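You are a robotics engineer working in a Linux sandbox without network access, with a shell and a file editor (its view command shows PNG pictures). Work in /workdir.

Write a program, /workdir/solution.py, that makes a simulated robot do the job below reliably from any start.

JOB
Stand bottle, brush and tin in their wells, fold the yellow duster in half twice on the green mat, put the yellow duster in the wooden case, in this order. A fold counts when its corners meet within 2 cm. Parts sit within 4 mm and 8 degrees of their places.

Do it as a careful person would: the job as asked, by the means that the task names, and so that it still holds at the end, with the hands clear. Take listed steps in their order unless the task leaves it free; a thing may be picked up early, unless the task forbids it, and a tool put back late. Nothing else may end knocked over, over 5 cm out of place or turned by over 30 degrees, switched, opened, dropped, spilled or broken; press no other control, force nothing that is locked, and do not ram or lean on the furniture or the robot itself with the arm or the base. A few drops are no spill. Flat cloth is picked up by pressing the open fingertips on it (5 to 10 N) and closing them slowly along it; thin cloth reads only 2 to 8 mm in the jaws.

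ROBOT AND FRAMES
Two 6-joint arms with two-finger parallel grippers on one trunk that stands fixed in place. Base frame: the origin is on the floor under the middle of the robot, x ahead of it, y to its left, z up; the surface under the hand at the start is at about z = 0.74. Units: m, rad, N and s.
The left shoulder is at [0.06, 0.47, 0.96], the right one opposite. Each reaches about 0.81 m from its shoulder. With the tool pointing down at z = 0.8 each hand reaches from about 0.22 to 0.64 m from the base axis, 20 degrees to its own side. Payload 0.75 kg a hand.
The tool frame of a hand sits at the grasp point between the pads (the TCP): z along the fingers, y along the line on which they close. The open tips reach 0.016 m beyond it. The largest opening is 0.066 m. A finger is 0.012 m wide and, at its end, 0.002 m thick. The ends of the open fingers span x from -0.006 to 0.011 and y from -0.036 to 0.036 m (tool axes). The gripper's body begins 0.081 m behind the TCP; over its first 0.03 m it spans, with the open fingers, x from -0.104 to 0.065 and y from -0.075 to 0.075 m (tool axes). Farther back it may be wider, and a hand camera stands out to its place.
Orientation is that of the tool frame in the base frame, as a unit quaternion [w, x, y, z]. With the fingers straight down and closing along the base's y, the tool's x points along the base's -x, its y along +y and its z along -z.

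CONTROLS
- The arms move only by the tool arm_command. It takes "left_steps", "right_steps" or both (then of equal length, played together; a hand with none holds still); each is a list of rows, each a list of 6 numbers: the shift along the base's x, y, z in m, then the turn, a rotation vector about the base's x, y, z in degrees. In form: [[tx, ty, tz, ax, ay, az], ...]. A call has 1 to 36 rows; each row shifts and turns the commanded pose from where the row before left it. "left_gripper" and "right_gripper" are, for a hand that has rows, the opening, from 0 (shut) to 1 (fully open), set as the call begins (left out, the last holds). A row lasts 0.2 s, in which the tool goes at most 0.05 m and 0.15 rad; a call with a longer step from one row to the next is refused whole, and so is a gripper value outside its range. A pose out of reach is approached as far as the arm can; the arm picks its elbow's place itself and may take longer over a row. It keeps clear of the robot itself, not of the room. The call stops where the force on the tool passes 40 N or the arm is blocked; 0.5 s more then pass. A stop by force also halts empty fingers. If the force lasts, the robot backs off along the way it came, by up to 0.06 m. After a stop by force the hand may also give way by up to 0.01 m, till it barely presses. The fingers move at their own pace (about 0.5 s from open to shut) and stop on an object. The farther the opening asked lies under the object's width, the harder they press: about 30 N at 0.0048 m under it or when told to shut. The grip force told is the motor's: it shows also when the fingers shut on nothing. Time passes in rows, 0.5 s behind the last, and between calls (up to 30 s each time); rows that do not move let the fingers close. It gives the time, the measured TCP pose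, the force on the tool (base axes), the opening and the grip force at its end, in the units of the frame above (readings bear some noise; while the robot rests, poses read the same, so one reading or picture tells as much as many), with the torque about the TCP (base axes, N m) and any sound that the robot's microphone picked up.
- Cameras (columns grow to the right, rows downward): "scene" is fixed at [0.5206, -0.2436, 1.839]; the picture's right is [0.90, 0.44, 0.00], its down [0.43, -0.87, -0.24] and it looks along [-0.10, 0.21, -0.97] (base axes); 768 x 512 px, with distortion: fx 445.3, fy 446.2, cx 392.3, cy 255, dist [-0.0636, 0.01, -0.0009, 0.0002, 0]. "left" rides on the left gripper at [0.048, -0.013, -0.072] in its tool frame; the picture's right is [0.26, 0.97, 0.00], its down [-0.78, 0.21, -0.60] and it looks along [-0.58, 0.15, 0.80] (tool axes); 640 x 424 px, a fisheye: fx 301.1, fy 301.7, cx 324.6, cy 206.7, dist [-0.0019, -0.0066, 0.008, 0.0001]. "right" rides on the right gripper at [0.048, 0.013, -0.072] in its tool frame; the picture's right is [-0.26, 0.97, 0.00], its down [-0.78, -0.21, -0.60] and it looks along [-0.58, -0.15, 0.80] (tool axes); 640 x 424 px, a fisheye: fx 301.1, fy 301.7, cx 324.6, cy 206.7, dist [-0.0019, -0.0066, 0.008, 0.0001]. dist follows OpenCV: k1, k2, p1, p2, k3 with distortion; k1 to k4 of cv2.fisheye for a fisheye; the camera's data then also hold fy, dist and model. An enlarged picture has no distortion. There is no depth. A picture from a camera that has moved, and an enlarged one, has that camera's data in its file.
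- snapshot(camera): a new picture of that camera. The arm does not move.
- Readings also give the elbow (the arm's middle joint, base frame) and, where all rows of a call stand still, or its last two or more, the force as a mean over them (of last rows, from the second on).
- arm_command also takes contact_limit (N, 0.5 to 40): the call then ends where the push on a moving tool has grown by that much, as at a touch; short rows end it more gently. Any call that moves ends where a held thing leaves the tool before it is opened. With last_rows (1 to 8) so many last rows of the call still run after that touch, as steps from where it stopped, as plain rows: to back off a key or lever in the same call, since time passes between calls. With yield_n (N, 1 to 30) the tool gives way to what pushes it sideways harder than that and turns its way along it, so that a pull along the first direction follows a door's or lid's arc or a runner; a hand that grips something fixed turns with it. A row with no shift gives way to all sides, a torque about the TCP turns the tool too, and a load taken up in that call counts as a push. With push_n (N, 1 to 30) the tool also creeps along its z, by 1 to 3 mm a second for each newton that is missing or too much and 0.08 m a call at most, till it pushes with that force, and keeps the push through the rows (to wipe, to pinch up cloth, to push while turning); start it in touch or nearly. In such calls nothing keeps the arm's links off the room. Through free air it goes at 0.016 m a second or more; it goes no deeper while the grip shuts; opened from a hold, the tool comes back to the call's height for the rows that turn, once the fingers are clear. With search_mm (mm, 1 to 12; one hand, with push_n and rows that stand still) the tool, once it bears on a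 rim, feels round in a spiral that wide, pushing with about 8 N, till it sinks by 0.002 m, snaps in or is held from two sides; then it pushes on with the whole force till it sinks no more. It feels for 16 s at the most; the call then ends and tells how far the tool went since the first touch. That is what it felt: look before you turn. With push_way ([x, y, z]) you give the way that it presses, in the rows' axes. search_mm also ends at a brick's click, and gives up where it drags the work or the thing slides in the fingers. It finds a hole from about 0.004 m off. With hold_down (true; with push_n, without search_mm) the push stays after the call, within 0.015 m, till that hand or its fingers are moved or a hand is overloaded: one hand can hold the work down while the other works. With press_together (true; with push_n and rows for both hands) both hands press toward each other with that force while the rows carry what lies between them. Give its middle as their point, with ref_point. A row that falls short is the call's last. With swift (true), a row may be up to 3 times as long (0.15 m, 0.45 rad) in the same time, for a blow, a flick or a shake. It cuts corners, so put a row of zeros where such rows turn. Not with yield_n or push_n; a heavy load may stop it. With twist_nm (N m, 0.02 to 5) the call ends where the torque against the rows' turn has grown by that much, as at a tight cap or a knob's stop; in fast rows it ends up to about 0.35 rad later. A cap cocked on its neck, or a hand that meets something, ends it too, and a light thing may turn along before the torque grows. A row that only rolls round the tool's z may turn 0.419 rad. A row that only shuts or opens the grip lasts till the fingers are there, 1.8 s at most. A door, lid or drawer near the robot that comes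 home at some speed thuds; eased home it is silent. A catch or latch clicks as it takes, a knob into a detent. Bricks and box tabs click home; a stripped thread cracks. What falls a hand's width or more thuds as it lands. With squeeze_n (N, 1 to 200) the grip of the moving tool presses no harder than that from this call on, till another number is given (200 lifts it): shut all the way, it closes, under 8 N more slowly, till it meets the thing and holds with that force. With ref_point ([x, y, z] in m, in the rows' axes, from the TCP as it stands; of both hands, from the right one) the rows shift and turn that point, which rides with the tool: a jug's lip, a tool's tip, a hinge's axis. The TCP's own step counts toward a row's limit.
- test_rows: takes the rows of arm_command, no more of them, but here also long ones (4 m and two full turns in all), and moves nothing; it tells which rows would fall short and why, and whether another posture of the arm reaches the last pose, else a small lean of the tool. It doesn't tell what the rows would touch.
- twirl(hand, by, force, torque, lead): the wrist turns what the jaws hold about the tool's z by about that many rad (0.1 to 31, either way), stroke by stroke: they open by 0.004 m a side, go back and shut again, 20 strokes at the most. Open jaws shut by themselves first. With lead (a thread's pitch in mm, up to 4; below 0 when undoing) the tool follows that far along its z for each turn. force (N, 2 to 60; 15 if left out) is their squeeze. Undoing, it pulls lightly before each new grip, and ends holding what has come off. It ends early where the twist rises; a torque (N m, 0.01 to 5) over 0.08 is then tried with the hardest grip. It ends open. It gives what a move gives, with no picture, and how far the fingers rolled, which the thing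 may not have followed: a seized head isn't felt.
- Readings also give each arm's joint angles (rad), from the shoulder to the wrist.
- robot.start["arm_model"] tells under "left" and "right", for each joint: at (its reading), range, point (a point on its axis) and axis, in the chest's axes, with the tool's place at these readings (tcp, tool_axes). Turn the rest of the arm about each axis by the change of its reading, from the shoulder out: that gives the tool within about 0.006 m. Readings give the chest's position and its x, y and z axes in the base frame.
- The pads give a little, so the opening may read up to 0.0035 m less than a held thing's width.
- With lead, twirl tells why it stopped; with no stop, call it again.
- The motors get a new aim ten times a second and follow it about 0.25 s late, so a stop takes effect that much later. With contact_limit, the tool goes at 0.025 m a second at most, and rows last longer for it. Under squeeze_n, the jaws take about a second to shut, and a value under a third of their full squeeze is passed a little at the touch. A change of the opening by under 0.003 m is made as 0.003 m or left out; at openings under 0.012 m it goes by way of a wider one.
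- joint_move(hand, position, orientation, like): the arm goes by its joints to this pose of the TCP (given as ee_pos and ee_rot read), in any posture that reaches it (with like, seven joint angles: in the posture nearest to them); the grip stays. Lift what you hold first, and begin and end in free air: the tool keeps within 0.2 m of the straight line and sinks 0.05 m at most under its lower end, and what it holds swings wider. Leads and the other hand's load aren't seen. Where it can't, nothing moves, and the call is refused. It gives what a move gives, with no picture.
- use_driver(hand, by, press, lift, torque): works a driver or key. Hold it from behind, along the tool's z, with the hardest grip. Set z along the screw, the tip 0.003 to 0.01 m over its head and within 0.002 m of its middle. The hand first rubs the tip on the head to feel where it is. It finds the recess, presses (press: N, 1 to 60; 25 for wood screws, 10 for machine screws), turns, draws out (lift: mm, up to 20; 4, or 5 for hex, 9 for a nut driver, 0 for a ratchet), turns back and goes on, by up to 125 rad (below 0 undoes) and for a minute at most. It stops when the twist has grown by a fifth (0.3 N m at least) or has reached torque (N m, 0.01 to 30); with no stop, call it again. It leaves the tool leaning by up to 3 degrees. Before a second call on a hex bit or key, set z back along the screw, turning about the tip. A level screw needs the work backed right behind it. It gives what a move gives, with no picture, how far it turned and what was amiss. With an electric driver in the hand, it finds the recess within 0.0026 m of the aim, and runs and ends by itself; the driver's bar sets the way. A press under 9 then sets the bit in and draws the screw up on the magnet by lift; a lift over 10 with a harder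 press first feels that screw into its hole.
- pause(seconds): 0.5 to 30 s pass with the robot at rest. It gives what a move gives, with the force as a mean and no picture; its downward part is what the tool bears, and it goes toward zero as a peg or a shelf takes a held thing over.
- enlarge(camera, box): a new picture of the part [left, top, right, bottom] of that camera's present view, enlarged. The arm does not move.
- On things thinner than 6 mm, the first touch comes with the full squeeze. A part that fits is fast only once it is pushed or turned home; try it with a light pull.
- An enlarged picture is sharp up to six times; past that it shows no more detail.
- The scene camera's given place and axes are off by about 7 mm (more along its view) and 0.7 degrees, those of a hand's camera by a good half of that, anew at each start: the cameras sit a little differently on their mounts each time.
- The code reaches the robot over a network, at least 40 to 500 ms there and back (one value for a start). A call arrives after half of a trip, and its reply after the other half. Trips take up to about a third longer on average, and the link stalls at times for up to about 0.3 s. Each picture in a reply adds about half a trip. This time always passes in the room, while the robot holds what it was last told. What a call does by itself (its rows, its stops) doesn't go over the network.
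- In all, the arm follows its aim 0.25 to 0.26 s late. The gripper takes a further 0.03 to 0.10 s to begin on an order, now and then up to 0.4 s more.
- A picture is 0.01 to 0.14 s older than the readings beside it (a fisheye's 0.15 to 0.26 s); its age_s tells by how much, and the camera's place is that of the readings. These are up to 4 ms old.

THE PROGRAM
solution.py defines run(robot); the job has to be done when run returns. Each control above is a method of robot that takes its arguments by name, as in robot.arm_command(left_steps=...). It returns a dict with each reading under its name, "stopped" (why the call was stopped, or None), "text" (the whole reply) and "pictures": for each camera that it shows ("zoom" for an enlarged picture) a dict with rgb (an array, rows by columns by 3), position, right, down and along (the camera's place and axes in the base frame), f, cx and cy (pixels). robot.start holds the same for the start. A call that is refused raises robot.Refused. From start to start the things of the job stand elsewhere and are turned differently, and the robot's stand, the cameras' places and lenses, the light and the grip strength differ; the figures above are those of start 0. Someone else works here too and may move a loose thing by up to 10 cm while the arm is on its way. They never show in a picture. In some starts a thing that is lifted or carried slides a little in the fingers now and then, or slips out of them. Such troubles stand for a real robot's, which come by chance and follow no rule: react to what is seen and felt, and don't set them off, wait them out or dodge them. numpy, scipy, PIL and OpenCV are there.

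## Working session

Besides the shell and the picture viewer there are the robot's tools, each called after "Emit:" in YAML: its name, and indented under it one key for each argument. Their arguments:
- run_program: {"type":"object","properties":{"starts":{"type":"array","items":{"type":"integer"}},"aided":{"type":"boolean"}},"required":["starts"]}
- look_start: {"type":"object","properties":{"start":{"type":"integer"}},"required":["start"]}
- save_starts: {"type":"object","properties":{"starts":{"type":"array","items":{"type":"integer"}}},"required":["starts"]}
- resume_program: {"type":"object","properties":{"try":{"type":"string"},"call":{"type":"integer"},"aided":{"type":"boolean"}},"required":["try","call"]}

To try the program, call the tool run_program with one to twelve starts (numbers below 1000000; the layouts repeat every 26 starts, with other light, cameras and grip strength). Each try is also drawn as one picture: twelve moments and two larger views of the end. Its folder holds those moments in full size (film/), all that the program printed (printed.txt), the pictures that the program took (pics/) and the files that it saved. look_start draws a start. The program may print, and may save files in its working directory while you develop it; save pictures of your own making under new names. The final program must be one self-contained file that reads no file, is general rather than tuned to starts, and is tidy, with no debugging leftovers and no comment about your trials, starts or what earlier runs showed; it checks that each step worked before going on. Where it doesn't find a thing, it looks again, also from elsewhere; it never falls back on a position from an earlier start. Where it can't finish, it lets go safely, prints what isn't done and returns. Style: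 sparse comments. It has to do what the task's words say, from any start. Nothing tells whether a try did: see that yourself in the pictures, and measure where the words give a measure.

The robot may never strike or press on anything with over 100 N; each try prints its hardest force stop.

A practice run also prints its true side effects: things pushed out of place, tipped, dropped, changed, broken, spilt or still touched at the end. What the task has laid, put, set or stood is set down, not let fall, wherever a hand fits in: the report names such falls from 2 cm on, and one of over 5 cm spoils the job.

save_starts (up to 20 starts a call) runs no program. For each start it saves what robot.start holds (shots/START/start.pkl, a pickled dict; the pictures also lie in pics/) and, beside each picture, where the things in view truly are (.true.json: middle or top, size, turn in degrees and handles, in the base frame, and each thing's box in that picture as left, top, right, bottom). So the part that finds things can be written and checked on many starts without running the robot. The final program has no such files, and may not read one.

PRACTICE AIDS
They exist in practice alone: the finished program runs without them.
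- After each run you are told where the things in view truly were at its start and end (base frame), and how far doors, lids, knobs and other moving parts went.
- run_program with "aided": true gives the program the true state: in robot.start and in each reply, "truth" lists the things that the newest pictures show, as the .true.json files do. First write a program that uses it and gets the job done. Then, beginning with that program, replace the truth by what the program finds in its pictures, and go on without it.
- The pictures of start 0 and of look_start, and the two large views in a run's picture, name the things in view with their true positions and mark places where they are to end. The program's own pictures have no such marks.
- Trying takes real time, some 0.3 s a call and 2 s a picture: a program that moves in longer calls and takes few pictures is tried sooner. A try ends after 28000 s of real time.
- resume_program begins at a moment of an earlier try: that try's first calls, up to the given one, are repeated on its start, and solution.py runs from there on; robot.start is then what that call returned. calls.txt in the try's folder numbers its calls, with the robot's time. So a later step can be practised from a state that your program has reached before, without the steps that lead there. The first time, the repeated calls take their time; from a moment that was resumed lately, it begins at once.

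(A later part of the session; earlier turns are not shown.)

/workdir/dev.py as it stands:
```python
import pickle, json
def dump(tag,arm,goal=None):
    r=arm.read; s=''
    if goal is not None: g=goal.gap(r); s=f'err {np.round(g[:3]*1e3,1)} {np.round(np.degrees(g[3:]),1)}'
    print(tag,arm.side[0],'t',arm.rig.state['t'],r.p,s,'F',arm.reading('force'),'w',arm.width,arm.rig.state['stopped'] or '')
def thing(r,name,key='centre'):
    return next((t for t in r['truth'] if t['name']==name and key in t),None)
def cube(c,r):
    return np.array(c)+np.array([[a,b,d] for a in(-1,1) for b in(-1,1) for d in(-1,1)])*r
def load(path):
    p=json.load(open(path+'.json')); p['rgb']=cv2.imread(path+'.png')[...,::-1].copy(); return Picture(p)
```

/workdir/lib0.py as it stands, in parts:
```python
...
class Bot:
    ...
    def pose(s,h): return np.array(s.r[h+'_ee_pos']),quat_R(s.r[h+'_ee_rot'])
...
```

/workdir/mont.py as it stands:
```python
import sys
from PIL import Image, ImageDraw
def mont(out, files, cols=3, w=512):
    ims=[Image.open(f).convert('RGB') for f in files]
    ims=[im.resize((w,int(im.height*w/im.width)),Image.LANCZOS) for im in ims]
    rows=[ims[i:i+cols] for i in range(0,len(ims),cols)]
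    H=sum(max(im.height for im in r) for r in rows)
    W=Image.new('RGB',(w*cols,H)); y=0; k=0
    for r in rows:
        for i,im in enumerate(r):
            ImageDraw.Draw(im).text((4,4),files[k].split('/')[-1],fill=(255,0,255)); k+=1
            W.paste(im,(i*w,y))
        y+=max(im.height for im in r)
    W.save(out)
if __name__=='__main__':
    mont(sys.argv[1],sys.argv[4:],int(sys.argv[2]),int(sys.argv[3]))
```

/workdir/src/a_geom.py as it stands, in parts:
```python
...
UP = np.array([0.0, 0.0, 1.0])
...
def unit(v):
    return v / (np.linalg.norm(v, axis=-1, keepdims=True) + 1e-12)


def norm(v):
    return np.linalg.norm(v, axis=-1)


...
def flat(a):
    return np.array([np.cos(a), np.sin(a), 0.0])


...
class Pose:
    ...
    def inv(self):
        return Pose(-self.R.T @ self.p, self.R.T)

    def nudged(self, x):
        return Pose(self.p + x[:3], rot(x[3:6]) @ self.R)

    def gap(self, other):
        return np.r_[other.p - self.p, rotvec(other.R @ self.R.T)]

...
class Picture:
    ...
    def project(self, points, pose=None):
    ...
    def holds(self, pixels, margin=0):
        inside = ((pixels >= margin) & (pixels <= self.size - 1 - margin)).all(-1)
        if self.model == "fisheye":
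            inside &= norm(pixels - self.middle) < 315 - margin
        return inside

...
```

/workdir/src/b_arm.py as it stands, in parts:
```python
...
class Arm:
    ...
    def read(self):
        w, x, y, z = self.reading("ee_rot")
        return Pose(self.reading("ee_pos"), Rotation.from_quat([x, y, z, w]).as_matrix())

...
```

Emit:
run_program:
  starts: [0]
  aided: true

```text
start 0: the program ran to its end; ended at 60 s after 48 calls; force stops 0; side effects: none; picture: runs/007_start0/film.png
truly, at the start (base frame, m): fluid bottle middle [0.514, 0.292, 0.782], turned -84.0 degrees; record brush middle [0.303, 0.301, 0.759], turned 68.0 degrees; putty tin middle [0.591, 0.306, 0.757], turned -131.0 degrees; yellow duster middle [0.525, -0.204, 0.74], its own corners [[0.407, -0.043, 0.741], [0.382, -0.331, 0.741], [0.634, -0.359, 0.741], [0.659, -0.071, 0.743]], 100% lying open; green mat top [0.435, -0.03, 0.74], turned 90.0 degrees; wooden case top [0.496, 0.11, 0.745], turned -90.0 degrees; wooden case middle [0.525, 0.11, 0.755], turned -90.0 degrees
truly, at the end (base frame, m): fluid bottle middle [0.514, 0.292, 0.782], turned -84.0 degrees; record brush middle [0.303, 0.301, 0.759], turned 68.0 degrees; putty tin middle [0.591, 0.306, 0.757], turned -131.0 degrees; yellow duster middle [0.603, -0.205, 0.749], its own corners [[0.559, -0.188, 0.751], [0.562, -0.178, 0.756], [0.595, -0.346, 0.741], [0.609, -0.07, 0.744]], 34% lying open; green mat top [0.435, -0.03, 0.74], turned 90.0 degrees; wooden case top [0.496, 0.11, 0.745], turned -90.0 degrees; scrap tray middle [0.49, -0.5, 0.752], turned -90.0 degrees; green wafer middle [0.475, -0.7, 0.795], turned -90.0 degrees; selector base middle [0.475, -0.7, 0.8], turned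 -90.0 degrees; wooden case middle [0.525, 0.11, 0.755], turned -90.0 degrees
all4 r t 16.2 [ 0.6059 -0.1986  0.8548] err [-0.7 -0.5 -2. ] [-0.1  0.3  0.1] F [-2.1, 0.1, -5.5] w 0.066 
small4 r t 17.2 [ 0.6081 -0.1973  0.8593] err [1.5 0.8 2.5] [-0.3 -0.5  0.1] F [-1.7, -1.8, -4.4] w 0.066 
small4 r t 18.2 [ 0.6056 -0.1984  0.8536] err [-1.  -0.3 -3.2] [0.4 0.3 0.2] F [9.3, 6.3, 0.2] w 0.066 
small5 r t 19.2 [ 0.6002 -0.1952  0.8537] err [-2.5 -1.5 -3.6] [-0.5  0.7 -0.1] F [2.0, 0.8, -4.7] w 0.066 
small5 r t 20.2 [ 0.6051 -0.1919  0.8608] err [2.4 1.8 3.5] [ 0.3 -0.6 -0.1] F [0.2, -0.5, -4.3] w 0.066 
small5 r t 21.2 [ 0.6037 -0.193   0.8597] err [1.  0.7 2.4] [ 0.  -0.2 -0.1] F [5.7, 2.9, 0.7] w 0.066 
above r t 26.6 [ 0.4146 -0.1896  0.7754]  F [7.7, 6.9, -4.1] w 0.066 
down0.005 r t 28.6 [ 0.4145 -0.1902  0.7608] err [ 0.1 -1.   4.8] [ 0.1 -0.1  0.2] F [2.0, 2.1, 3.0] w 0.066 
down-0.005 r t 30.0 [ 0.4154 -0.1895  0.7593] err [ 1.  -0.3  3.3] [ 0.3 -0.4  0.3] F [-9.4, -6.3, 17.7] w 0.0655 
down-0.015 r t 31.4 [ 0.4208 -0.1854  0.7586] err [6.4 3.8 2.6] [ 1.3 -1.6  0.5] F [-10.7, -8.2, 23.0] w 0.065 
down-0.025 r t 32.8 [ 0.424  -0.183   0.7581] err [9.6 6.2 2.1] [ 1.8 -2.3  0.5] F [-15.0, -11.3, 33.5] w 0.0653 
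close0.8 r t 34.9 [ 0.4261 -0.1792  0.7583] err [11.7 10.   2.3] [ 2.3 -2.9  0. ] F [-8.9, -5.5, 30.3] w 0.0523 
close0.6 r t 36.7 [ 0.4278 -0.1799  0.7588] err [13.4  9.3  2.8] [ 2.4 -3.   0. ] F [2.0, 2.8, 4.9] w 0.0398 stopped in row 1 (right hand): the held thing left the tool; the commanded pose is now the measured one
close0.4 r t 38.6 [ 0.4279 -0.1801  0.759 ] err [13.5  9.1  3. ] [ 2.4 -3.   0.1] F [-1.2, 0.1, 1.9] w 0.0259 
close0.2 r t 40.5 [ 0.4284 -0.1806  0.7594] err [14.   8.6  3.4] [ 2.2 -3.   0.3] F [-2.6, -2.3, -0.3] w 0.0127 
close0 r t 42.1 [ 0.4281 -0.1801  0.7595] err [13.7  9.1  3.5] [ 2.4 -3.   0.1] F [-1.1, -0.9, 0.2] w 0.0022 
lift r t 44.3 [ 0.4119 -0.1894  0.8092]  F [-1.5, -1.7, -5.3] w 0.0022 
   corners [[0.372, -0.094, 0.741], [0.355, -0.267, 0.741], [0.596, -0.346, 0.741], [0.624, -0.063, 0.743]] 0.806 0.86
arc r t 48.2 [ 0.5285 -0.2037  0.8724]  F [-10.0, -6.3, -1.4] w 0.0022 
   corners [[0.547, -0.199, 0.744], [0.529, -0.19, 0.741], [0.595, -0.346, 0.741], [0.611, -0.067, 0.743]] 0.873 0.45
arc r t 52.2 [ 0.6254 -0.2127  0.7775]  F [3.1, 1.5, 3.6] w 0.0022 
   corners [[0.56, -0.188, 0.751], [0.563, -0.178, 0.756], [0.595, -0.346, 0.741], [0.609, -0.07, 0.744]] 0.785 0.33
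   corners [[0.559, -0.188, 0.751], [0.562, -0.178, 0.756], [0.595, -0.346, 0.741], [0.609, -0.07, 0.744]] 0.78 0.34
```

```bash
cd /workdir; head -14 runs/007_start0/printed.txt | cut -c1-120; python3 mont.py v/a.png 4 420 $(ls runs/007_start0/pics/*.png | tail -n +4)
```

```text
big r t 2.6 [ 0.5952 -0.203   0.8533] err [-4.8 -3.  -6.7] [0.5 1.6 0.4] F [-10.3, -4.5, 0.5] w 0.066 
small0 r t 3.9 [ 0.6019 -0.2019  0.8546] err [0.3 0.9 0.1] [ 0.1 -0.4  0.3] F [-10.3, -5.7, 1.4] w 0.066 
small0 r t 5.0 [ 0.602  -0.2035  0.8544] err [ 0.4 -0.7 -0.1] [-0.5 -0.  -0.2] F [-11.9, -6.0, -0.3] w 0.066 
small0 r t 6.0 [ 0.6021 -0.2018  0.8545] err [0.5 1.  0. ] [0.1 0.1 0.1] F [4.4, 3.3, -2.9] w 0.066 
small1 r t 7.0 [ 0.5967 -0.1992  0.8591] err [ 0.9 -0.2 -0.3] [0.1 0.1 0.2] F [12.6, 5.4, -2.3] w 0.066 
small1 r t 8.0 [ 0.5955 -0.1981  0.8591] err [-0.3  0.9 -0.3] [ 0.1  0.1 -0. ] F [12.9, 5.9, -2.2] w 0.066 
small1 r t 9.0 [ 0.5961 -0.2     0.8594] err [ 0.3 -1.  -0. ] [ 0.1 -0.  -0.5] F [11.7, 7.8, -2.4] w 0.066 
small2 r t 10.1 [ 0.5955 -0.196   0.8614] err [-1.6  0.2  1.4] [-0.1 -0.1  0.5] F [-11.3, -7.1, -0.4] w 0.066 
small2 r t 11.1 [ 0.5971 -0.1968  0.86  ] err [-0.  -0.6  0. ] [-0.2  0.  -0.2] F [-11.5, -5.6, -0.8] w 0.066 
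small2 r t 12.1 [ 0.598  -0.1959  0.8606] err [0.9 0.3 0.6] [ 0.3 -0.1 -0.2] F [-2.7, -1.5, 2.1] w 0.066 
small3 r t 13.2 [ 0.6012 -0.1931  0.8535] err [-1.1 -0.6 -0.5] [-0.2 -0.1  0.5] F [-11.0, -6.8, -0.4] w 0.066 
small3 r t 14.2 [ 0.6022 -0.1914  0.8537] err [-0.1  1.1 -0.3] [ 0.1  0.2 -0. ] F [-11.8, -6.2, 0.4] w 0.066 
small3 r t 15.2 [ 0.6033 -0.1927  0.8538] err [ 1.  -0.2 -0.2] [ 0.2  0.1 -0.4] F [10.4, 4.6, -2.4] w 0.066 
small4 r t 16.2 [ 0.6059 -0.1986  0.8548] err [-0.7 -0.5 -2. ] [-0.1  0.3  0.1] F [-2.1, 0.1, -5.5] w 0.066 
```

View /workdir/v/a.png

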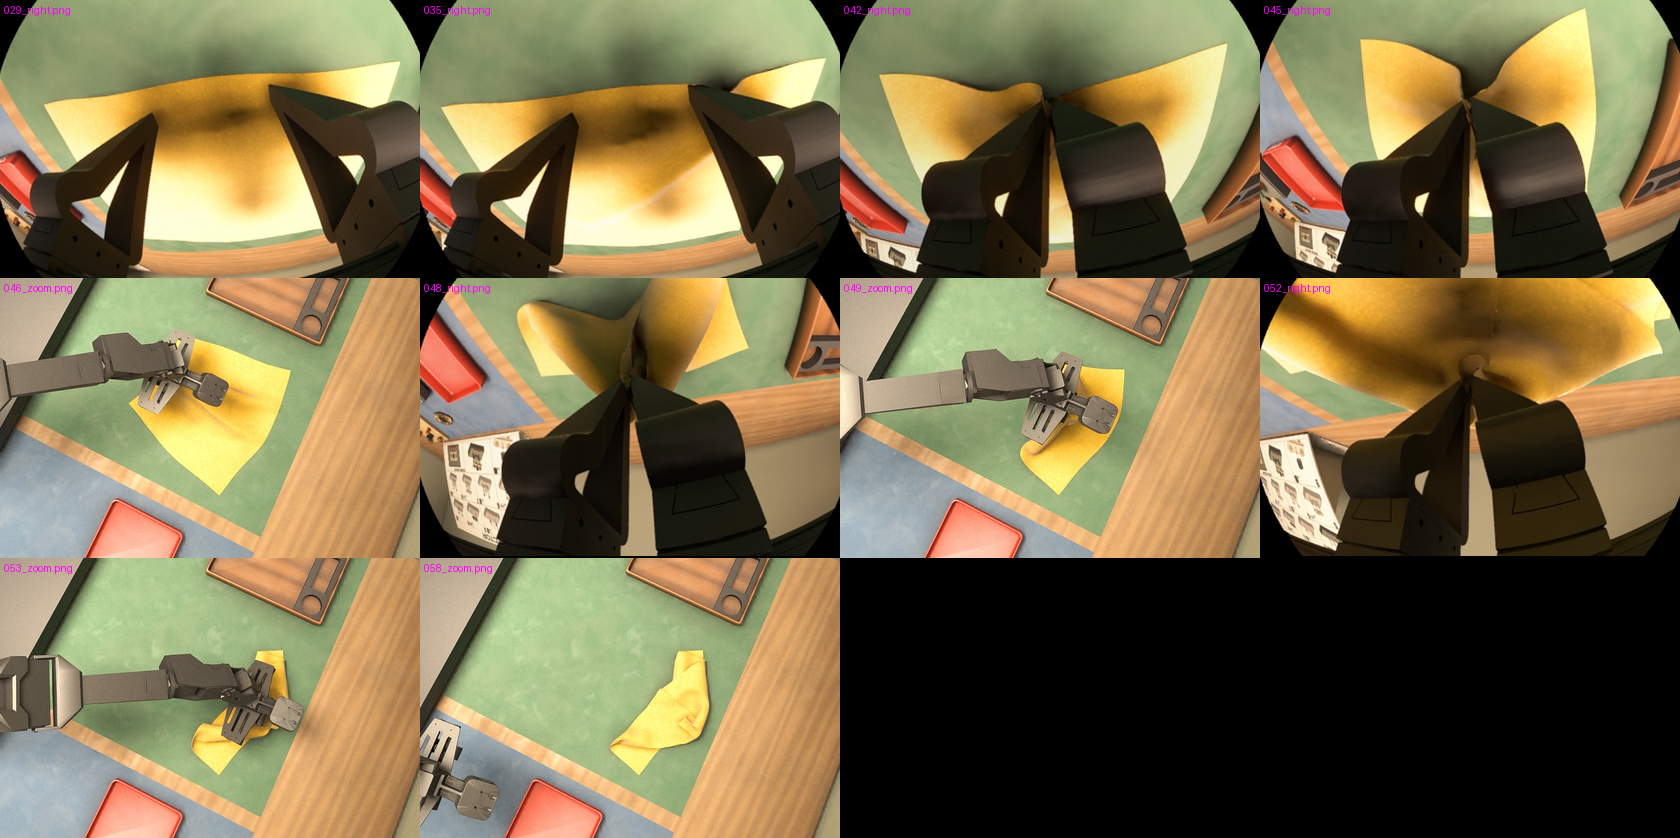

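```bash
cd /workdir; cat > base.py <<'EOF'
exec(open('/workdir/src/a_geom.py').read()); exec(open('/workdir/dev.py').read())
np.set_printoptions(linewidth=200,suppress=True,precision=4)
EOF
cat > t6.py <<'EOF'
from base import *
ims=[]
for s in (0,11,6,8):
    d=pickle.load(open(f'shots/{s}/start.pkl','rb')); c=Picture(d['pictures']['scene']); im=c.rgb.copy()
    for z,col in ((0.74,(255,0,0)),(0.785,(0,255,0)),(0.83,(0,255,255))):
        l=np.linspace([.18,-.6,z],[.18,.6,z],30)
        cv2.polylines(im,[np.round(c.project(l)*8).astype(np.int32)],False,col,1,cv2.LINE_AA,3)
    ims.append(im)
cv2.imwrite('v/a.png',np.vstack([np.hstack(ims[:2]),np.hstack(ims[2:])])[...,::-1])
EOF
python3 t6.py
```

```text
(no output)
```

View /workdir/v/a.png

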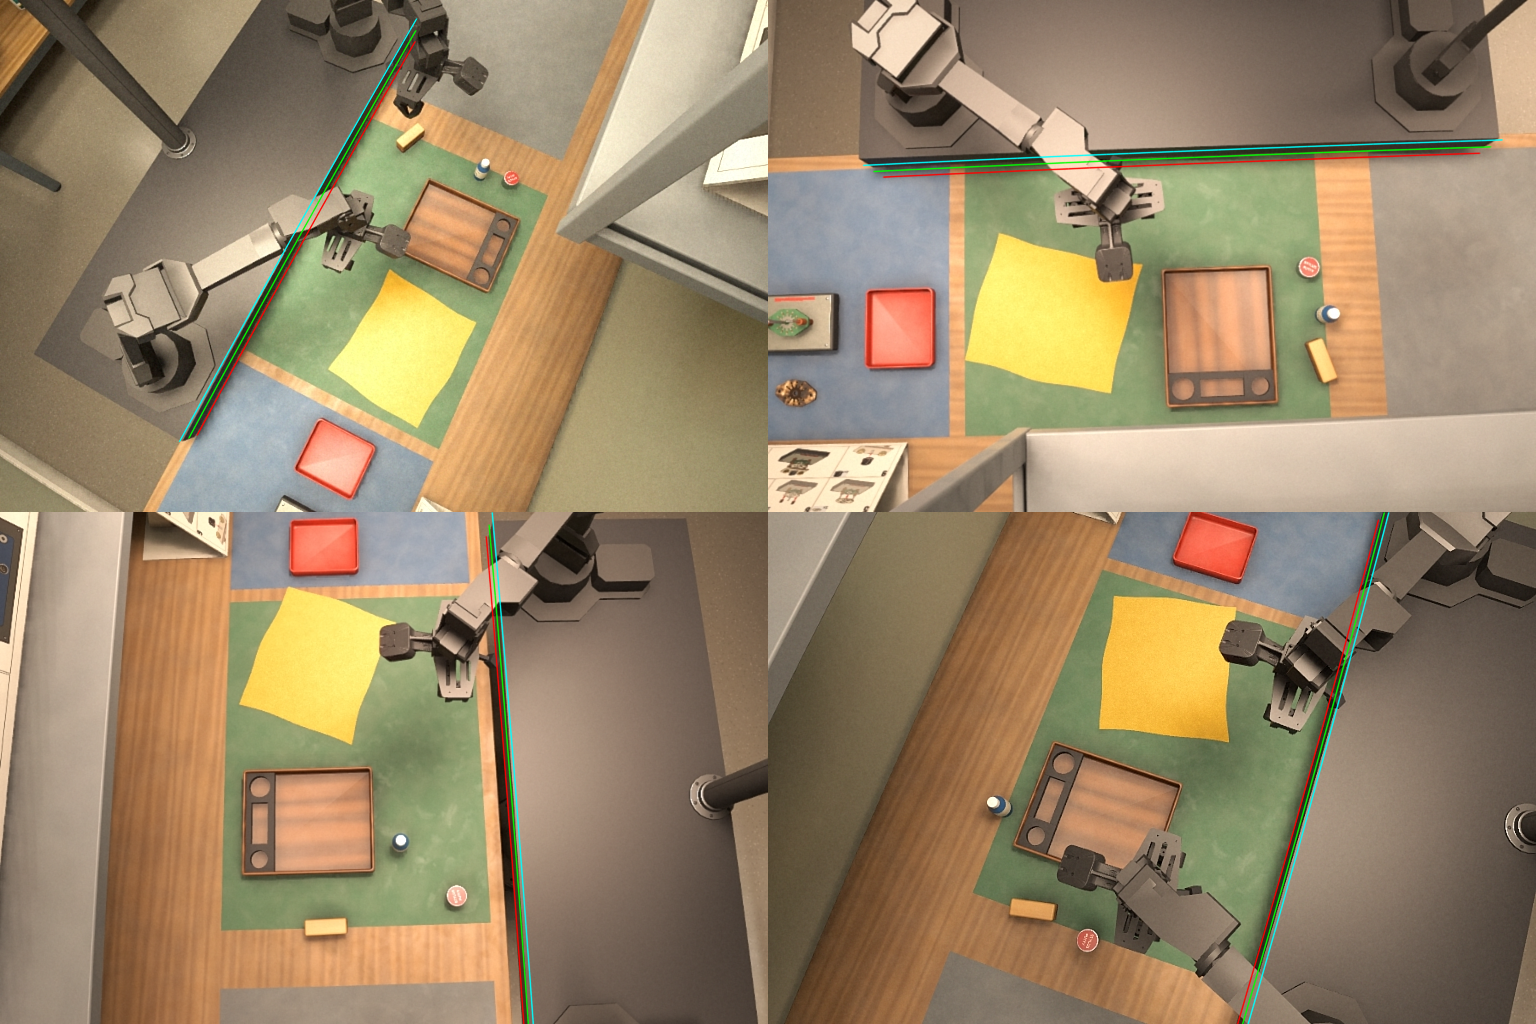

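```bash
cd /workdir; cat > t7.py <<'EOF'
from base import *
def col(c,P):
    uv=c.project(P); ok=c.holds(uv,3)
    if ok.sum()<3: return np.full(3,np.nan)
    uv=np.round(uv[ok]).astype(int); return np.median(c.rgb[uv[:,1],uv[:,0]],0)
rng=np.random.default_rng(0)
rows=[]
for s in range(26):
    d=pickle.load(open(f'shots/{s}/start.pkl','rb')); T={'truth':json.load(open(f'shots/{s}/pics/000_scene.true.json'))['things']}
    C=np.array(thing(T,'wooden case','top')['top'])+[.029,0,0]
    u=lambda c,r:np.array(c)+rng.uniform(-1,1,(200,3))*r
    row=[]
    for cam in ('scene','right'):
        c=Picture(d['pictures'][cam])
        k=[col(c,u([.28,C[1]-.25,.74],[.05,.15,0])) if cam=='scene' else col(c,u([.33,C[1]-.2,.74],[.03,.06,0])),col(c,u(C+[-.05,0,0],[.04,.07,0])),col(c,u(C+[.098,0,.016],[.02,.09,0])),col(c,u(thing(T,'yellow duster')['centre'],[.08,.08,0])),col(c,u([.76,C[1]-.1,.74],[.01,.2,0]))]
        row+=k
    rows.append(row)
    if s%3==0: print(s,' '.join('%3.0f,%3.0f,%3.0f |'%tuple(v) for v in row))
im=np.nan_to_num(np.array(rows)).astype(np.uint8).transpose(1,0,2)
cv2.imwrite('v/a.png',cv2.resize(im,None,fx=24,fy=24,interpolation=cv2.INTER_NEAREST)[...,::-1])
EOF
python3 t7.py
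```

```text
0 151,170,120 | 221,162,114 | 141,111, 87 | 255,251,140 | 219,164,106 | 159,174,124 | 206,132, 80 |  61, 47, 31 | 255,252,180 | 216,152, 92 |
3 116,132, 95 | 182,128, 93 | 129,100, 81 | 242,191, 77 | 162,114, 74 | 135,153,109 |  41, 35, 24 |  51, 40, 26 | 255,243,139 | 210,149, 93 |
6 139,151,107 | 226,161,120 | 164,127,104 | 255,232,109 | 209,149, 97 | 135,144,100 |  50, 37, 20 |  42, 30, 18 | 236,218,134 | 190,127, 75 |
9 158,169,130 | 202,136, 97 | 109, 85, 72 | 255,220, 91 | 187,131, 86 | 133,146,104 | 164, 98, 58 |  49, 36, 22 | 252,228,134 | 196,132, 81 |
12 153,168,124 | 215,146,102 | 134,102, 88 | 250,222,122 | 205,144, 93 | 155,178,133 | 205,138, 88 |  60, 48, 35 | 239,247,176 | 215,158,101 |
15 120,130, 94 | 179,126, 94 | 135,103, 85 | 244,186, 75 | 162,111, 73 | 142,155,104 |  57, 43, 27 |  15, 11,  8 | 254,218,110 | 176,120, 76 |
18 132,151,110 | 207,154,116 | 142,117, 97 | 255,213, 88 | 185,134, 88 | 141,158,111 |  62, 48, 28 |  48, 38, 24 | 255,229,114 | 200,142, 86 |
21 163,175,132 | 209,148,109 | 149,114, 87 | 254,192, 63 | 197,143, 97 | 167,183,135 | 218,134, 81 |  60, 48, 36 | 255,229,101 | 214,148, 91 |
24 117,133, 96 | 166,119, 86 | 121, 89, 69 | 239,202, 89 | 174,126, 82 | 143,160,117 | 180,113, 73 |  51, 39, 25 | 250,222,122 | 187,130, 81 |
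```

View /workdir/v/a.png

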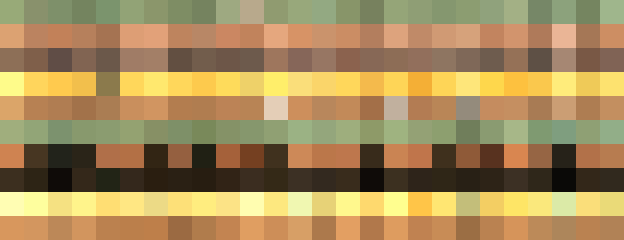

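```bash
cd /workdir; cat > src/c_fit.py <<'EOF'


# ---------------------------------------------------------------- fitting shapes to pictures

def tones(rgb):
    """Log red/green, log green/blue and log brightness."""
    v = np.log(np.asarray(rgb, np.float32) + 6)
    return np.stack([v[..., 0] - v[..., 1], v[..., 1] - v[..., 2], v.mean(-1)], -1)


def sample(image, pixels):
    uv = np.asarray(pixels, np.float32)
    grid = uv.reshape(len(uv), -1, 2)
    out = cv2.remap(image, grid[..., 0], grid[..., 1], cv2.INTER_LINEAR, borderMode=cv2.BORDER_REPLICATE)
    return out.reshape(uv.shape[:-1] + image.shape[2:])


class Edges:
    """Points on a shape's edges, with their direction, a way into the shape and the tone step to expect."""

    def __init__(self):
        self.parts = []

    def add(self, points, along, inward, step, keep=True):
        rows = np.hstack([np.broadcast_to(v, points.shape) for v in (points, along, inward, step)])
        self.parts.append(rows[np.broadcast_to(keep, len(rows))])

    def table(self):
        return np.vstack(self.parts).reshape(-1, 4, 3).transpose(1, 0, 2)


class Fit:
    def __init__(self, pose, info, share, count, error):
        self.pose, self.info, self.share, self.count, self.error = pose, info, share, count, error


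def seen_edges(pic, shape, pose, hidden):
    points, along, inward, step = shape(pose.inv() @ pic.pose.p).table()
    uv = pic.project(pose @ points)
    t = unit(pic.project(pose @ (points + 1e-4 * along)) - uv)
    n = t[:, ::-1] * [-1, 1]
    n *= np.sign(((pic.project(pose @ (points + 1e-4 * inward)) - uv) * n).sum(1))[:, None]
    keep = pic.holds(uv, 4) & ((pose @ points - pic.pose.p) @ pic.pose.R[:, 2] > 0.01)
    if hidden is not None:
        keep &= sample(hidden, uv) == 0
    return points[keep], uv[keep], n[keep], step[keep]


def pixel_slopes(pic, pose, points, uv, spread):
    return np.stack([pic.project(pose.nudged(s * 1e-3) @ points) - uv for s in spread.T], -1) * 1e3


def search_shape(pic, shape, pose, spread, hidden):
    """Cross-entropy search, coarse to fine, for the pose whose edges show the expected contrast."""
    rng = np.random.default_rng(0)
    k = spread.shape[1]
    mean, cov = np.zeros(k), np.eye(k)
    for _ in range(7):
        at = pose.nudged(spread @ mean)
        points, uv, n, step = seen_edges(pic, shape, at, hidden)
        if len(points) < 12:
            break
        few = slice(None, None, len(points) // 160 + 1)
        points, uv, n, step = points[few], uv[few], n[few], step[few]
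        slopes = pixel_slopes(pic, at, points, uv, spread)
        tries = rng.multivariate_normal(np.zeros(k), cov, 900)
        moves = np.einsum("ijk,mk->mij", slopes, tries)
        scale = np.clip(0.5 * np.sqrt(((moves * n).sum(-1) ** 2).mean()), 1.5, 12)
        image = tones(cv2.GaussianBlur(pic.rgb, (0, 0), scale / 2))
        contrast = sample(image, uv + moves + scale * n) - sample(image, uv + moves - scale * n)
        score = np.clip((contrast * step).sum(-1), -0.3, 1).mean(1) - 0.002 * ((tries + mean) ** 2).sum(1)
        best = tries[np.argsort(-score)[:40]]
        mean, cov = mean + best.mean(0), 0.8 * np.cov(best.T).reshape(k, k) + 0.12 * cov
    return mean


def match_edges(image, uv, n, step, reach):
    """Offset along each normal of the nearest edge with the expected tone step; NaN where there is none."""
    s = np.arange(-reach - 2, reach + 2.25, 0.5)
    line = uv[:, None] + s[:, None] * n[:, None]
    side = n[:, None, ::-1] * [-1, 1]
    rgb = sum(sample(image, line + d * side) for d in (-1.5, -0.5, 0.5, 1.5)) / 4
    tone = (tones(rgb) * step[:, None]).sum(-1)
    contrast = tone[:, 8:] - tone[:, :-8]
    slope = norm(rgb[:, 6:-2] - rgb[:, 2:-6])
    s = s[4:-4]
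    peak = (slope[:, 1:-1] >= slope[:, :-2]) & (slope[:, 1:-1] > slope[:, 2:]) & (contrast[:, 1:-1] > 0.35)
    worth = np.minimum(contrast, 1.5) * np.sqrt(slope) * np.exp(-0.7 * (s / reach) ** 2)
    i, rows = np.where(peak, worth[:, 1:-1], -1).argmax(1) + 1, np.arange(len(uv))
    a, b, c = slope[rows, i - 1], slope[rows, i], slope[rows, i + 1]
    return np.where(peak.any(1), s[i] + 0.25 * (c - a) / np.maximum(2 * b - a - c, 1e-6), np.nan)


def fit_shape(pic, shape, pose, spread, hidden=None, search=True):
    """Fit a shape to a picture. The columns of spread are the likely shifts and turns of its pose."""
    spread = np.diag(spread) if np.ndim(spread) == 1 else spread
    spread = spread[:, norm(spread.T) > 0]
    u = search_shape(pic, shape, pose, spread, hidden) if search else np.zeros(spread.shape[1])
    image = cv2.GaussianBlur(pic.rgb.astype(np.float32), (0, 0), 0.7)
    for reach in (6, 4, 3, 2.5):
        at = pose.nudged(spread @ u)
        points, uv, n, step = seen_edges(pic, shape, at, hidden)
        offset = match_edges(image, uv, n, step, reach) if len(points) else np.zeros(0)
        found = np.isfinite(offset)
        if found.sum() < 8:
            return Fit(pose, np.zeros((6, 6)), 0.0, 0, np.inf)
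        full = np.einsum("ijk,ij->ik", pixel_slopes(pic, at, points, uv, np.eye(6) * 0.01), n)[found] * 100
        slopes, offset, du = full @ spread, offset[found], np.zeros(len(u))
        for width in np.array([1, 0.6, 0.4, 0.3]) * reach:
            weight = 0.25 / (1 + ((offset - slopes @ du) / width) ** 2) ** 2
            normal = slopes.T @ (slopes * weight[:, None]) + np.eye(len(u))
            du = np.linalg.solve(normal, slopes.T @ (weight * offset) - u)
        u = u + du
    left = np.abs(offset - slopes @ du)
    good = left < 1.5
    return Fit(pose.nudged(spread @ u), full.T @ (full * weight[:, None]), good.sum() / len(points),
               int(good.sum()), np.sqrt(np.mean(np.minimum(left, 1.5) ** 2)))


def sway(pic, pose, shift, turn):
    """The spread of a shape's seeming pose that comes from an uncertain camera."""
    spread = np.diag([shift] * 3 + [turn] * 3)
    spread[:3, 3:] = turn * np.cross(np.eye(3), pose.p - pic.pose.p).T
    return spread


# ---------------------------------------------------------------- shapes of the case and the parts

CASE_HALF, CASE_HIGH, WALL, FLOOR = np.array([0.13, 0.105]), 0.03, 0.006, 0.005
INSERT_X, INSERT_TOP = 0.068, 0.021
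WELL_X = 0.098
WELL_Y = {"bottle": 0.0737, "brush": 0.002, "tin": -0.0718}
PLAY = 0.0015
BOTTLE_R, TIN_R = 0.016, 0.02
BRUSH_HALF = np.array([0.04, 0.015])

WOOD_ON_MAT = np.array([3.0, 0, 0])
FOAM_ON_WOOD = np.array([-3.0, -2.5, -0.4])
LIGHTER = np.array([0, 0, 4.0])


def ring(radius, z, n=40):
    a = np.arange(n) * 2 * np.pi / n
    out = np.c_[np.cos(a), np.sin(a), 0 * a]
    return out * radius + UP * z, np.cross(UP, out), out


def rectangle(half, z, gap=0.004, trim=0.003):
    rows = []
    for k in range(4):
        out, along = flat(k * np.pi / 2), flat((k + 1) * np.pi / 2)
        length = half[1 - k % 2] - trim
        for s in np.linspace(-length, length, int(2 * length / gap) + 1):
            rows.append([out * half[k % 2] + along * s + UP * z, along, out])
    return np.array(rows).transpose(1, 0, 2)


def grazing(eye, points, along, out, radius):
    """The outline of a rounded edge whose axis runs through the points."""
    n = unit(np.cross(along, points - eye))
    n *= np.sign((n * out).sum(1))[:, None]
    return points + radius * n, n


RIM = rectangle(CASE_HALF - WALL / 2, CASE_HIGH - WALL / 2, 0.006, 0.008)
FOOT = rectangle(CASE_HALF, 0, 0.006, 0.008)
INSERT_HALF = np.array([(CASE_HALF[0] - WALL - INSERT_X) / 2, CASE_HALF[1] - WALL])
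INSERT = rectangle(INSERT_HALF, INSERT_TOP, 0.003)
WELL_RIMS = {"bottle": ring(BOTTLE_R + PLAY, INSERT_TOP), "tin": ring(TIN_R + PLAY, INSERT_TOP, 48),
             "brush": rectangle(BRUSH_HALF[::-1] + PLAY, INSERT_TOP, 0.003)}


def facing(eye, points, out):
    return (unit(eye - points) * out).sum(1)


def case_shape(eye, filled=()):
    edges = Edges()
    points, along, out = RIM
    outline, n = grazing(eye, points, along, out, WALL / 2)
    edges.add(outline, along, -n, WOOD_ON_MAT, facing(eye, outline, out) < -0.02)
    points, along, out = FOOT
    edges.add(points, along, UP, WOOD_ON_MAT, facing(eye, points, out) > 0.1)

    def at_level(points, z):
        return points + (eye - points) * ((z - points[:, 2]) / (eye[2] - points[:, 2]))[:, None]

    def over_rim(points):
        return (np.abs(at_level(points, CASE_HIGH - 0.001)[:, :2]) < CASE_HALF - WALL + 1e-4).all(1)

    points, along, out = INSERT
    points = points + [INSERT_X + INSERT_HALF[0], 0, 0]
    front = (out[:, 0] < -0.5) & (facing(eye, points, out) > 0)
    edges.add(points, along, -out, FOAM_ON_WOOD, ~front & over_rim(points))
    edges.add(points, along, -out, LIGHTER, front & (facing(eye, points, out) > 0.2) & over_rim(points))
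    points = points - UP * (INSERT_TOP - FLOOR)
    edges.add(points, along, UP, FOAM_ON_WOOD, front & over_rim(points))

    for name, (points, along, out) in WELL_RIMS.items():
        if name in filled:
            continue
        middle = np.array([WELL_X, WELL_Y[name], 0])

        def within(p):
            if name == "brush":
                return (np.abs(p - middle)[:, :2] < BRUSH_HALF[::-1] + PLAY).all(1)
            return norm((p - middle)[:, :2]) < norm(points[0, :2])

        top = points + middle
        low = top - UP * (INSERT_TOP - FLOOR)
        on_floor = within(at_level(top, FLOOR))
        edges.add(top, along, out, FOAM_ON_WOOD, on_floor & over_rim(top))
        edges.add(top, along, out, LIGHTER, ~on_floor & (np.abs(facing(eye, top, out)) > 0.2) & over_rim(top))
        edges.add(low, along, out, FOAM_ON_WOOD, within(at_level(low, INSERT_TOP)) & over_rim(low))
    return edges
EOF
cat > base.py <<'EOF'
for _f in ('src/a_geom.py','src/b_arm.py','src/c_fit.py','dev.py'): exec(open('/workdir/'+_f).read())
np.set_printoptions(linewidth=200,suppress=True,precision=4)
def draw(pic,shape,pose,hidden=None,im=None,k=1):
    if im is None: im=cv2.resize(pic.rgb,None,fx=k,fy=k,interpolation=cv2.INTER_CUBIC)
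    pts,uv,n,step=seen_edges(pic,shape,pose,hidden)
    if len(uv)==0: return im
    off=match_edges(cv2.GaussianBlur(pic.rgb.astype(np.float32),(0,0),.7),uv,n,step,2.5)
    for p,o in zip(uv,off): cv2.circle(im,tuple(np.round(((p+.5)*k-.5)*8).astype(int)),9,(0,255,255) if abs(o)<1 else (255,0,255),-1,cv2.LINE_AA,3)
    return im
def sheet(ims,cols,w,out='v/a.png'):
    ims=[cv2.resize(i,(w,int(i.shape[0]*w/i.shape[1])),interpolation=cv2.INTER_AREA) for i in ims]; rows=[]
    for i in range(0,len(ims),cols):
        r=ims[i:i+cols]; h=max(x.shape[0] for x in r); R=np.zeros((h,w*cols,3),np.uint8)
        for j,x in enumerate(r): R[:x.shape[0],j*w:(j+1)*w]=x
        rows.append(R)
    cv2.imwrite(out,np.vstack(rows)[...,::-1])
EOF
cat > t8.py <<'EOF'
from base import *
import time
ims=[]; out=[]
for f,cy in (('runs/005_start16/cal_5009.pkl',.11),('runs/005_start3/cal_2375.pkl',.16)):
    C=Pose([.525,cy,.74])
    for i,e in enumerate(pickle.load(open(f,'rb'))):
        if e['pic'] is None: continue
        c=Picture(e['pic']); t=time.time()
        F=fit_shape(c,case_shape,C,sway(c,C,.006,.04) if e['tag']=='cal' else sway(c,C,.007,.012))
        true=C@F.pose.inv()@c.pose; g=c.pose.gap(true)
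        out.append((f,e,F,C))
        if i%3==0: print(i,e['tag'],e['h'][0],'share %.2f n %d err %.2f'%(F.share,F.count,F.error),np.round(g[:3]*1e3,1),np.round(np.degrees(g[3:]),1),'%.2fs'%(time.time()-t))
        if cy==.16 and i in (0,1,4,9,14,22): ims.append(draw(c,case_shape,F.pose))
sheet(ims,3,560)
EOF
python3 t8.py
```

```text
0 scene l share 0.65 n 299 err 0.59 [-3.8  3.5  1.4] [0.6 0.4 0.2] 0.19s
3 cal l share 0.82 n 460 err 0.60 [-6.8  2.6 -5. ] [ 0.4 -1.7  0.9] 0.14s
6 cal l share 0.82 n 450 err 0.57 [-6.6 -1.6  0.3] [ 0.4 -1.3  0.5] 0.13s
9 cal l share 0.93 n 501 err 0.51 [-2.2 -1.4 -0.4] [ 1.3 -0.8  1.2] 0.13s
12 cal l share 0.96 n 537 err 0.52 [-7.7  0.2 -4.2] [ 0.5 -1.8  0.7] 0.13s
15 cal l share 0.83 n 420 err 0.58 [-2.5  0.4  2.5] [ 0.6 -0.6  1.2] 0.12s
18 cal l share 0.63 n 350 err 0.54 [-3.1 -2.4  0.1] [ 1.3 -0.6  0.8] 0.13s
21 cal r share 0.97 n 490 err 0.49 [ 1.3 -9.2  2.8] [0.8 0.8 1. ] 0.14s
24 cal r share 0.96 n 480 err 0.46 [ 0.2 -8.9  2.9] [0.8 0.5 0.8] 0.12s
27 cal r share 0.90 n 487 err 0.43 [-2.5 -6.2  3.2] [0.1 0.6 0.6] 0.13s
30 cal r share 0.75 n 419 err 0.56 [ 1.7 -4.   4.6] [0.  1.7 0.9] 0.14s
33 cal r share 0.94 n 489 err 0.60 [ 0.7 -2.6 -5.4] [-0.6  0.5  0.3] 0.13s
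0 scene l share 0.92 n 476 err 0.50 [ 4.3 -2.4  4.3] [ 0.1  0.1 -0.7] 0.16s
3 cal l share 0.74 n 415 err 0.70 [-2.5 -3.9  0.1] [-0.2 -3.7 -1.5] 0.14s
6 cal l share 0.86 n 461 err 0.60 [-1.1  5.   2. ] [ 2.6  0.6 -1.7] 0.14s
9 cal l share 0.96 n 529 err 0.47 [-3.6 -9.9 12.7] [-0.2 -3.2  0. ] 0.13s
12 cal l share 0.87 n 445 err 0.60 [ 1.1 -3.7  8.1] [ 0.2 -2.7 -1.4] 0.14s
15 cal l share 0.91 n 517 err 0.73 [ 0.5 -5.6  1.6] [ 1.1 -3.2 -2.1] 0.13s
18 cal l share 0.80 n 435 err 0.68 [-6.4 -9.1  9. ] [-0.9 -2.8 -2.9] 0.12s
21 cal r share 0.54 n 296 err 0.71 [  3.3 -11.8   0.2] [ 3.   2.5 -1. ] 0.12s
24 cal r share 0.92 n 505 err 0.49 [-5.9 -6.1  7.2] [ 1.7  2.8 -1.5] 0.12s
27 cal r share 0.89 n 483 err 0.49 [-4.5 -9.3  6.9] [ 2.2  2.4 -1.7] 0.12s
30 cal r share 0.87 n 451 err 0.53 [-6.5 -3.7  5.3] [ 1.6  2.4 -2. ] 0.12s
33 cal r share 0.97 n 525 err 0.55 [  0.2 -13.1   7.9] [ 2.6  2.2 -1.4] 0.12s
```

View /workdir/v/a.png

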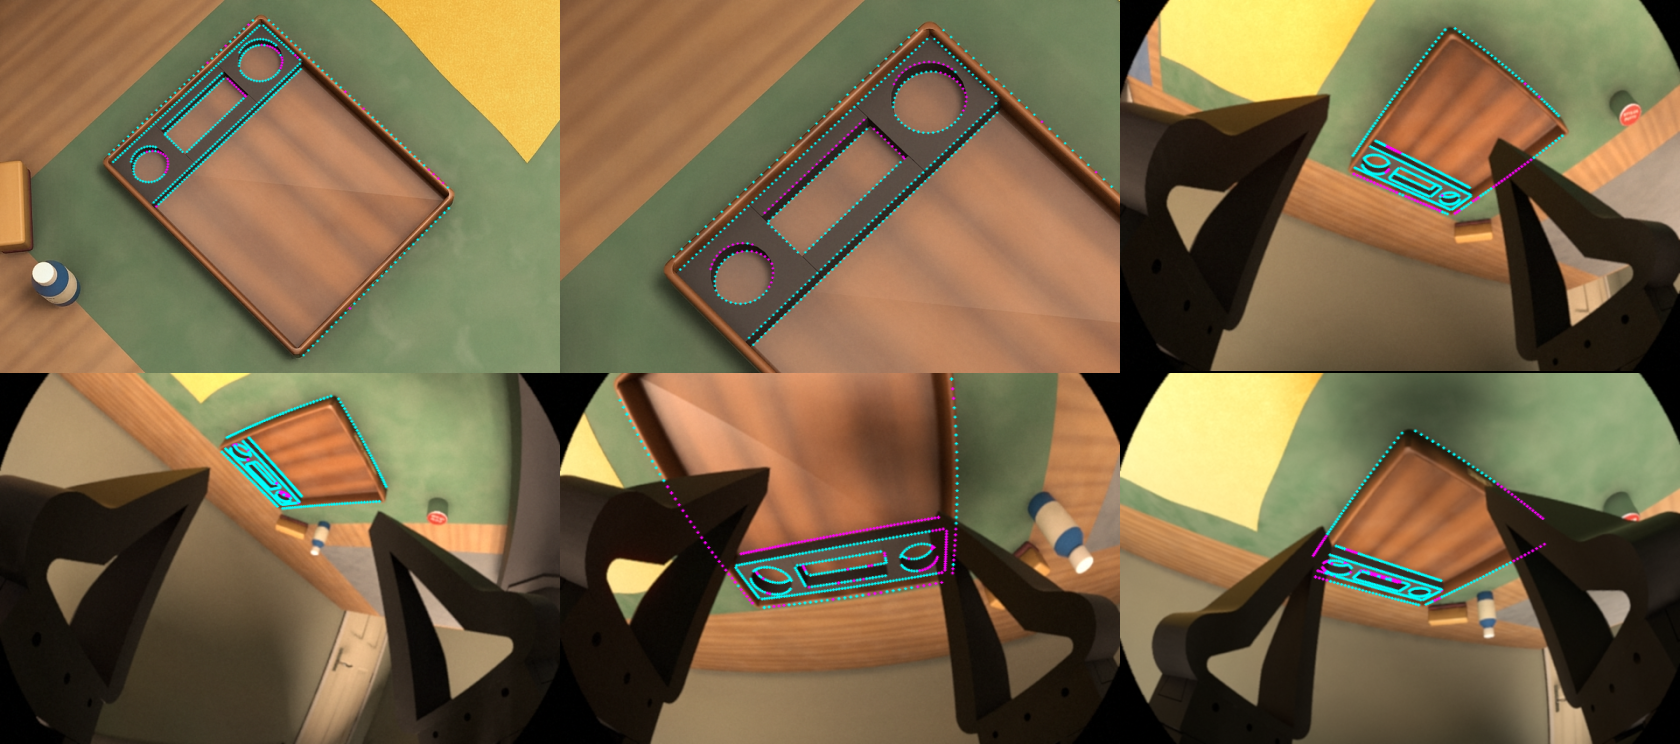

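```bash
cd /workdir; cat > t9.py <<'EOF'
from base import *
import base as B
from scipy.optimize import least_squares
pics=[]
for f,cy in (('runs/005_start16/cal_5009.pkl',.11),('runs/005_start3/cal_2375.pkl',.16)):
    C=Pose([.525,cy,.74])
    for i,e in enumerate(pickle.load(open(f,'rb'))):
        if e['pic'] is None or i==2 or (e['tag']=='cal' and e['h']=='right'): continue
        c=Picture(e['pic']); S=sway(c,C,.01,.05); F=fit_shape(c,case_shape,C,S); pics.append((c,F.pose,S,cv2.GaussianBlur(c.rgb.astype(np.float32),(0,0),.7)))
for n in ('003_start0/pics/001_zoom','003_start0/pics/005_zoom','004_start16/pics/009_zoom','004_start16/pics/008_left'):
    c=load('runs/'+n); C=Pose([.525,.11,.74]); S=sway(c,C,.01,.03); F=fit_shape(c,case_shape,C,S); pics.append((c,F.pose,S,cv2.GaussianBlur(c.rgb.astype(np.float32),(0,0),.7))); print(n,F.share)
names='top ix wx yb yr yt floor play high'.split()
def setg(g):
    B.INSERT_TOP,B.INSERT_X,B.WELL_X=g[:3]; B.WELL_Y={'bottle':g[3],'brush':g[4],'tin':g[5]}; B.FLOOR,B.PLAY,B.CASE_HIGH=g[6:9]
    src=open('src/c_fit.py').read(); exec(src[src.index('RIM = rectangle'):src.index('def facing')],B.__dict__)
g=np.array([.021,.068,.098,.0737,.002,-.0718,.005,.0015,.03])
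for it in range(4):
    setg(g); H=np.zeros((9,9)); b=np.zeros(9); sh=[]
    for k,(c,P,S,img) in enumerate(pics):
        F=fit_shape(c,case_shape,P,S,search=False); P=F.pose; pics[k]=(c,P,S,img); sh.append(F.share)
        eye=P.inv()@c.pose.p
        masks=[]; orig=Edges.add
        def rec(self,points,along,inward,step,keep=True): masks.append(keep); orig(self,points,along,inward,step,keep)
        Edges.add=rec; T=case_shape(eye).table(); Edges.add=orig
        def pts(gg):
            setg(gg); itr=iter(masks)
            Edges.add=lambda self,points,along,inward,step,keep=True: orig(self,points,along,inward,step,next(itr))
            try: r=case_shape(eye).table()[0]
            finally: Edges.add=orig; setg(g)
            return r
        uv=c.project(P@T[0]); t=unit(c.project(P@(T[0]+1e-4*T[1]))-uv); n=t[:,::-1]*[-1,1]; n*=np.sign(((c.project(P@(T[0]+1e-4*T[2]))-uv)*n).sum(1))[:,None]
        off=match_edges(img,uv,n,T[3],4); ok=np.isfinite(off)&c.holds(uv,4)
        try: Jg=np.stack([((c.project(P@pts(g+d*1e-6))-uv)*n).sum(1)/1e-6 for d in np.eye(9)],1)[ok]
        except ValueError: Jg=np.stack([((c.project(P@pts(g-d*1e-6))-uv)*n).sum(1)/-1e-6 for d in np.eye(9)],1)[ok]
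        Jp=np.einsum('ijk,ij->ik',pixel_slopes(c,P,T[0],uv,np.eye(6)*.01),n)[ok]*100; off=off[ok]; w=1/(1+(off/1.5)**2)**2
        A=np.linalg.inv(Jp.T@(Jp*w[:,None])+np.eye(6)*1e3); Jr=Jg-Jp@A@(Jp.T@(Jg*w[:,None])); r=off-Jp@A@(Jp.T@(off*w))
        H+=Jr.T@(Jr*w[:,None]); b+=Jr.T@(r*w)
    g=g+np.linalg.solve(H,b); print(np.mean(sh).round(3),dict(zip(names,np.round(g*1e3,2).tolist())))
EOF
python3 t9.py
```

```text
003_start0/pics/001_zoom 0.8865546218487395
003_start0/pics/005_zoom 0.6353166986564299
004_start16/pics/009_zoom 0.7970660146699267
004_start16/pics/008_left 0.9821073558648111
0.857 {'top': 16.08, 'ix': 67.51, 'wx': 97.32, 'yb': 73.51, 'yr': 1.84, 'yt': -71.65, 'floor': 1.91, 'play': 1.23, 'high': 24.41}
0.859 {'top': 14.95, 'ix': 67.48, 'wx': 97.25, 'yb': 73.39, 'yr': 1.79, 'yt': -71.62, 'floor': 0.91, 'play': 1.2, 'high': 22.76}
0.861 {'top': 14.53, 'ix': 67.44, 'wx': 97.22, 'yb': 73.35, 'yr': 1.77, 'yt': -71.62, 'floor': 0.53, 'play': 1.2, 'high': 21.96}
0.862 {'top': 14.27, 'ix': 67.42, 'wx': 97.21, 'yb': 73.34, 'yr': 1.78, 'yt': -71.61, 'floor': 0.29, 'play': 1.21, 'high': 21.4}
```

```bash
cd /workdir; python3 - <<'EOF'
s=open('src/c_fit.py').read()
s=s.replace('FOOT = rectangle(CASE_HALF, 0, 0.006, 0.008)','FOOT = rectangle(CASE_HALF - WALL / 2, WALL / 2, 0.006, 0.008)')
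s=s.replace('''    edges.add(points, along, UP, WOOD_ON_MAT, facing(eye, points, out) > 0.1)''','''    edges.add(grazing(eye, points, along, -UP, WALL / 2)[0], along, UP, WOOD_ON_MAT, facing(eye, points, out) > 0.1)''')
open('src/c_fit.py','w').write(s)
s=open('t9.py').read()
s=s.replace("floor play high'","half play high'").replace("B.FLOOR,B.PLAY,B.CASE_HIGH=g[6:9]","B.CASE_HALF=np.array([g[6],.105]); B.PLAY,B.CASE_HIGH=g[7:9]").replace("-.0718,.005,","-.0718,.13,").replace('[.021,','[.019,')
open('t9.py','w').write(s)
EOF
python3 t9.py | tail -2
```

```text
0.856 {'top': 19.0, 'ix': 67.19, 'wx': 96.97, 'yb': 73.46, 'yr': 1.84, 'yt': -71.62, 'half': 129.74, 'play': 1.21, 'high': 27.21}
0.86 {'top': 18.97, 'ix': 67.14, 'wx': 96.92, 'yb': 73.4, 'yr': 1.83, 'yt': -71.6, 'half': 129.69, 'play': 1.21, 'high': 26.78}
```

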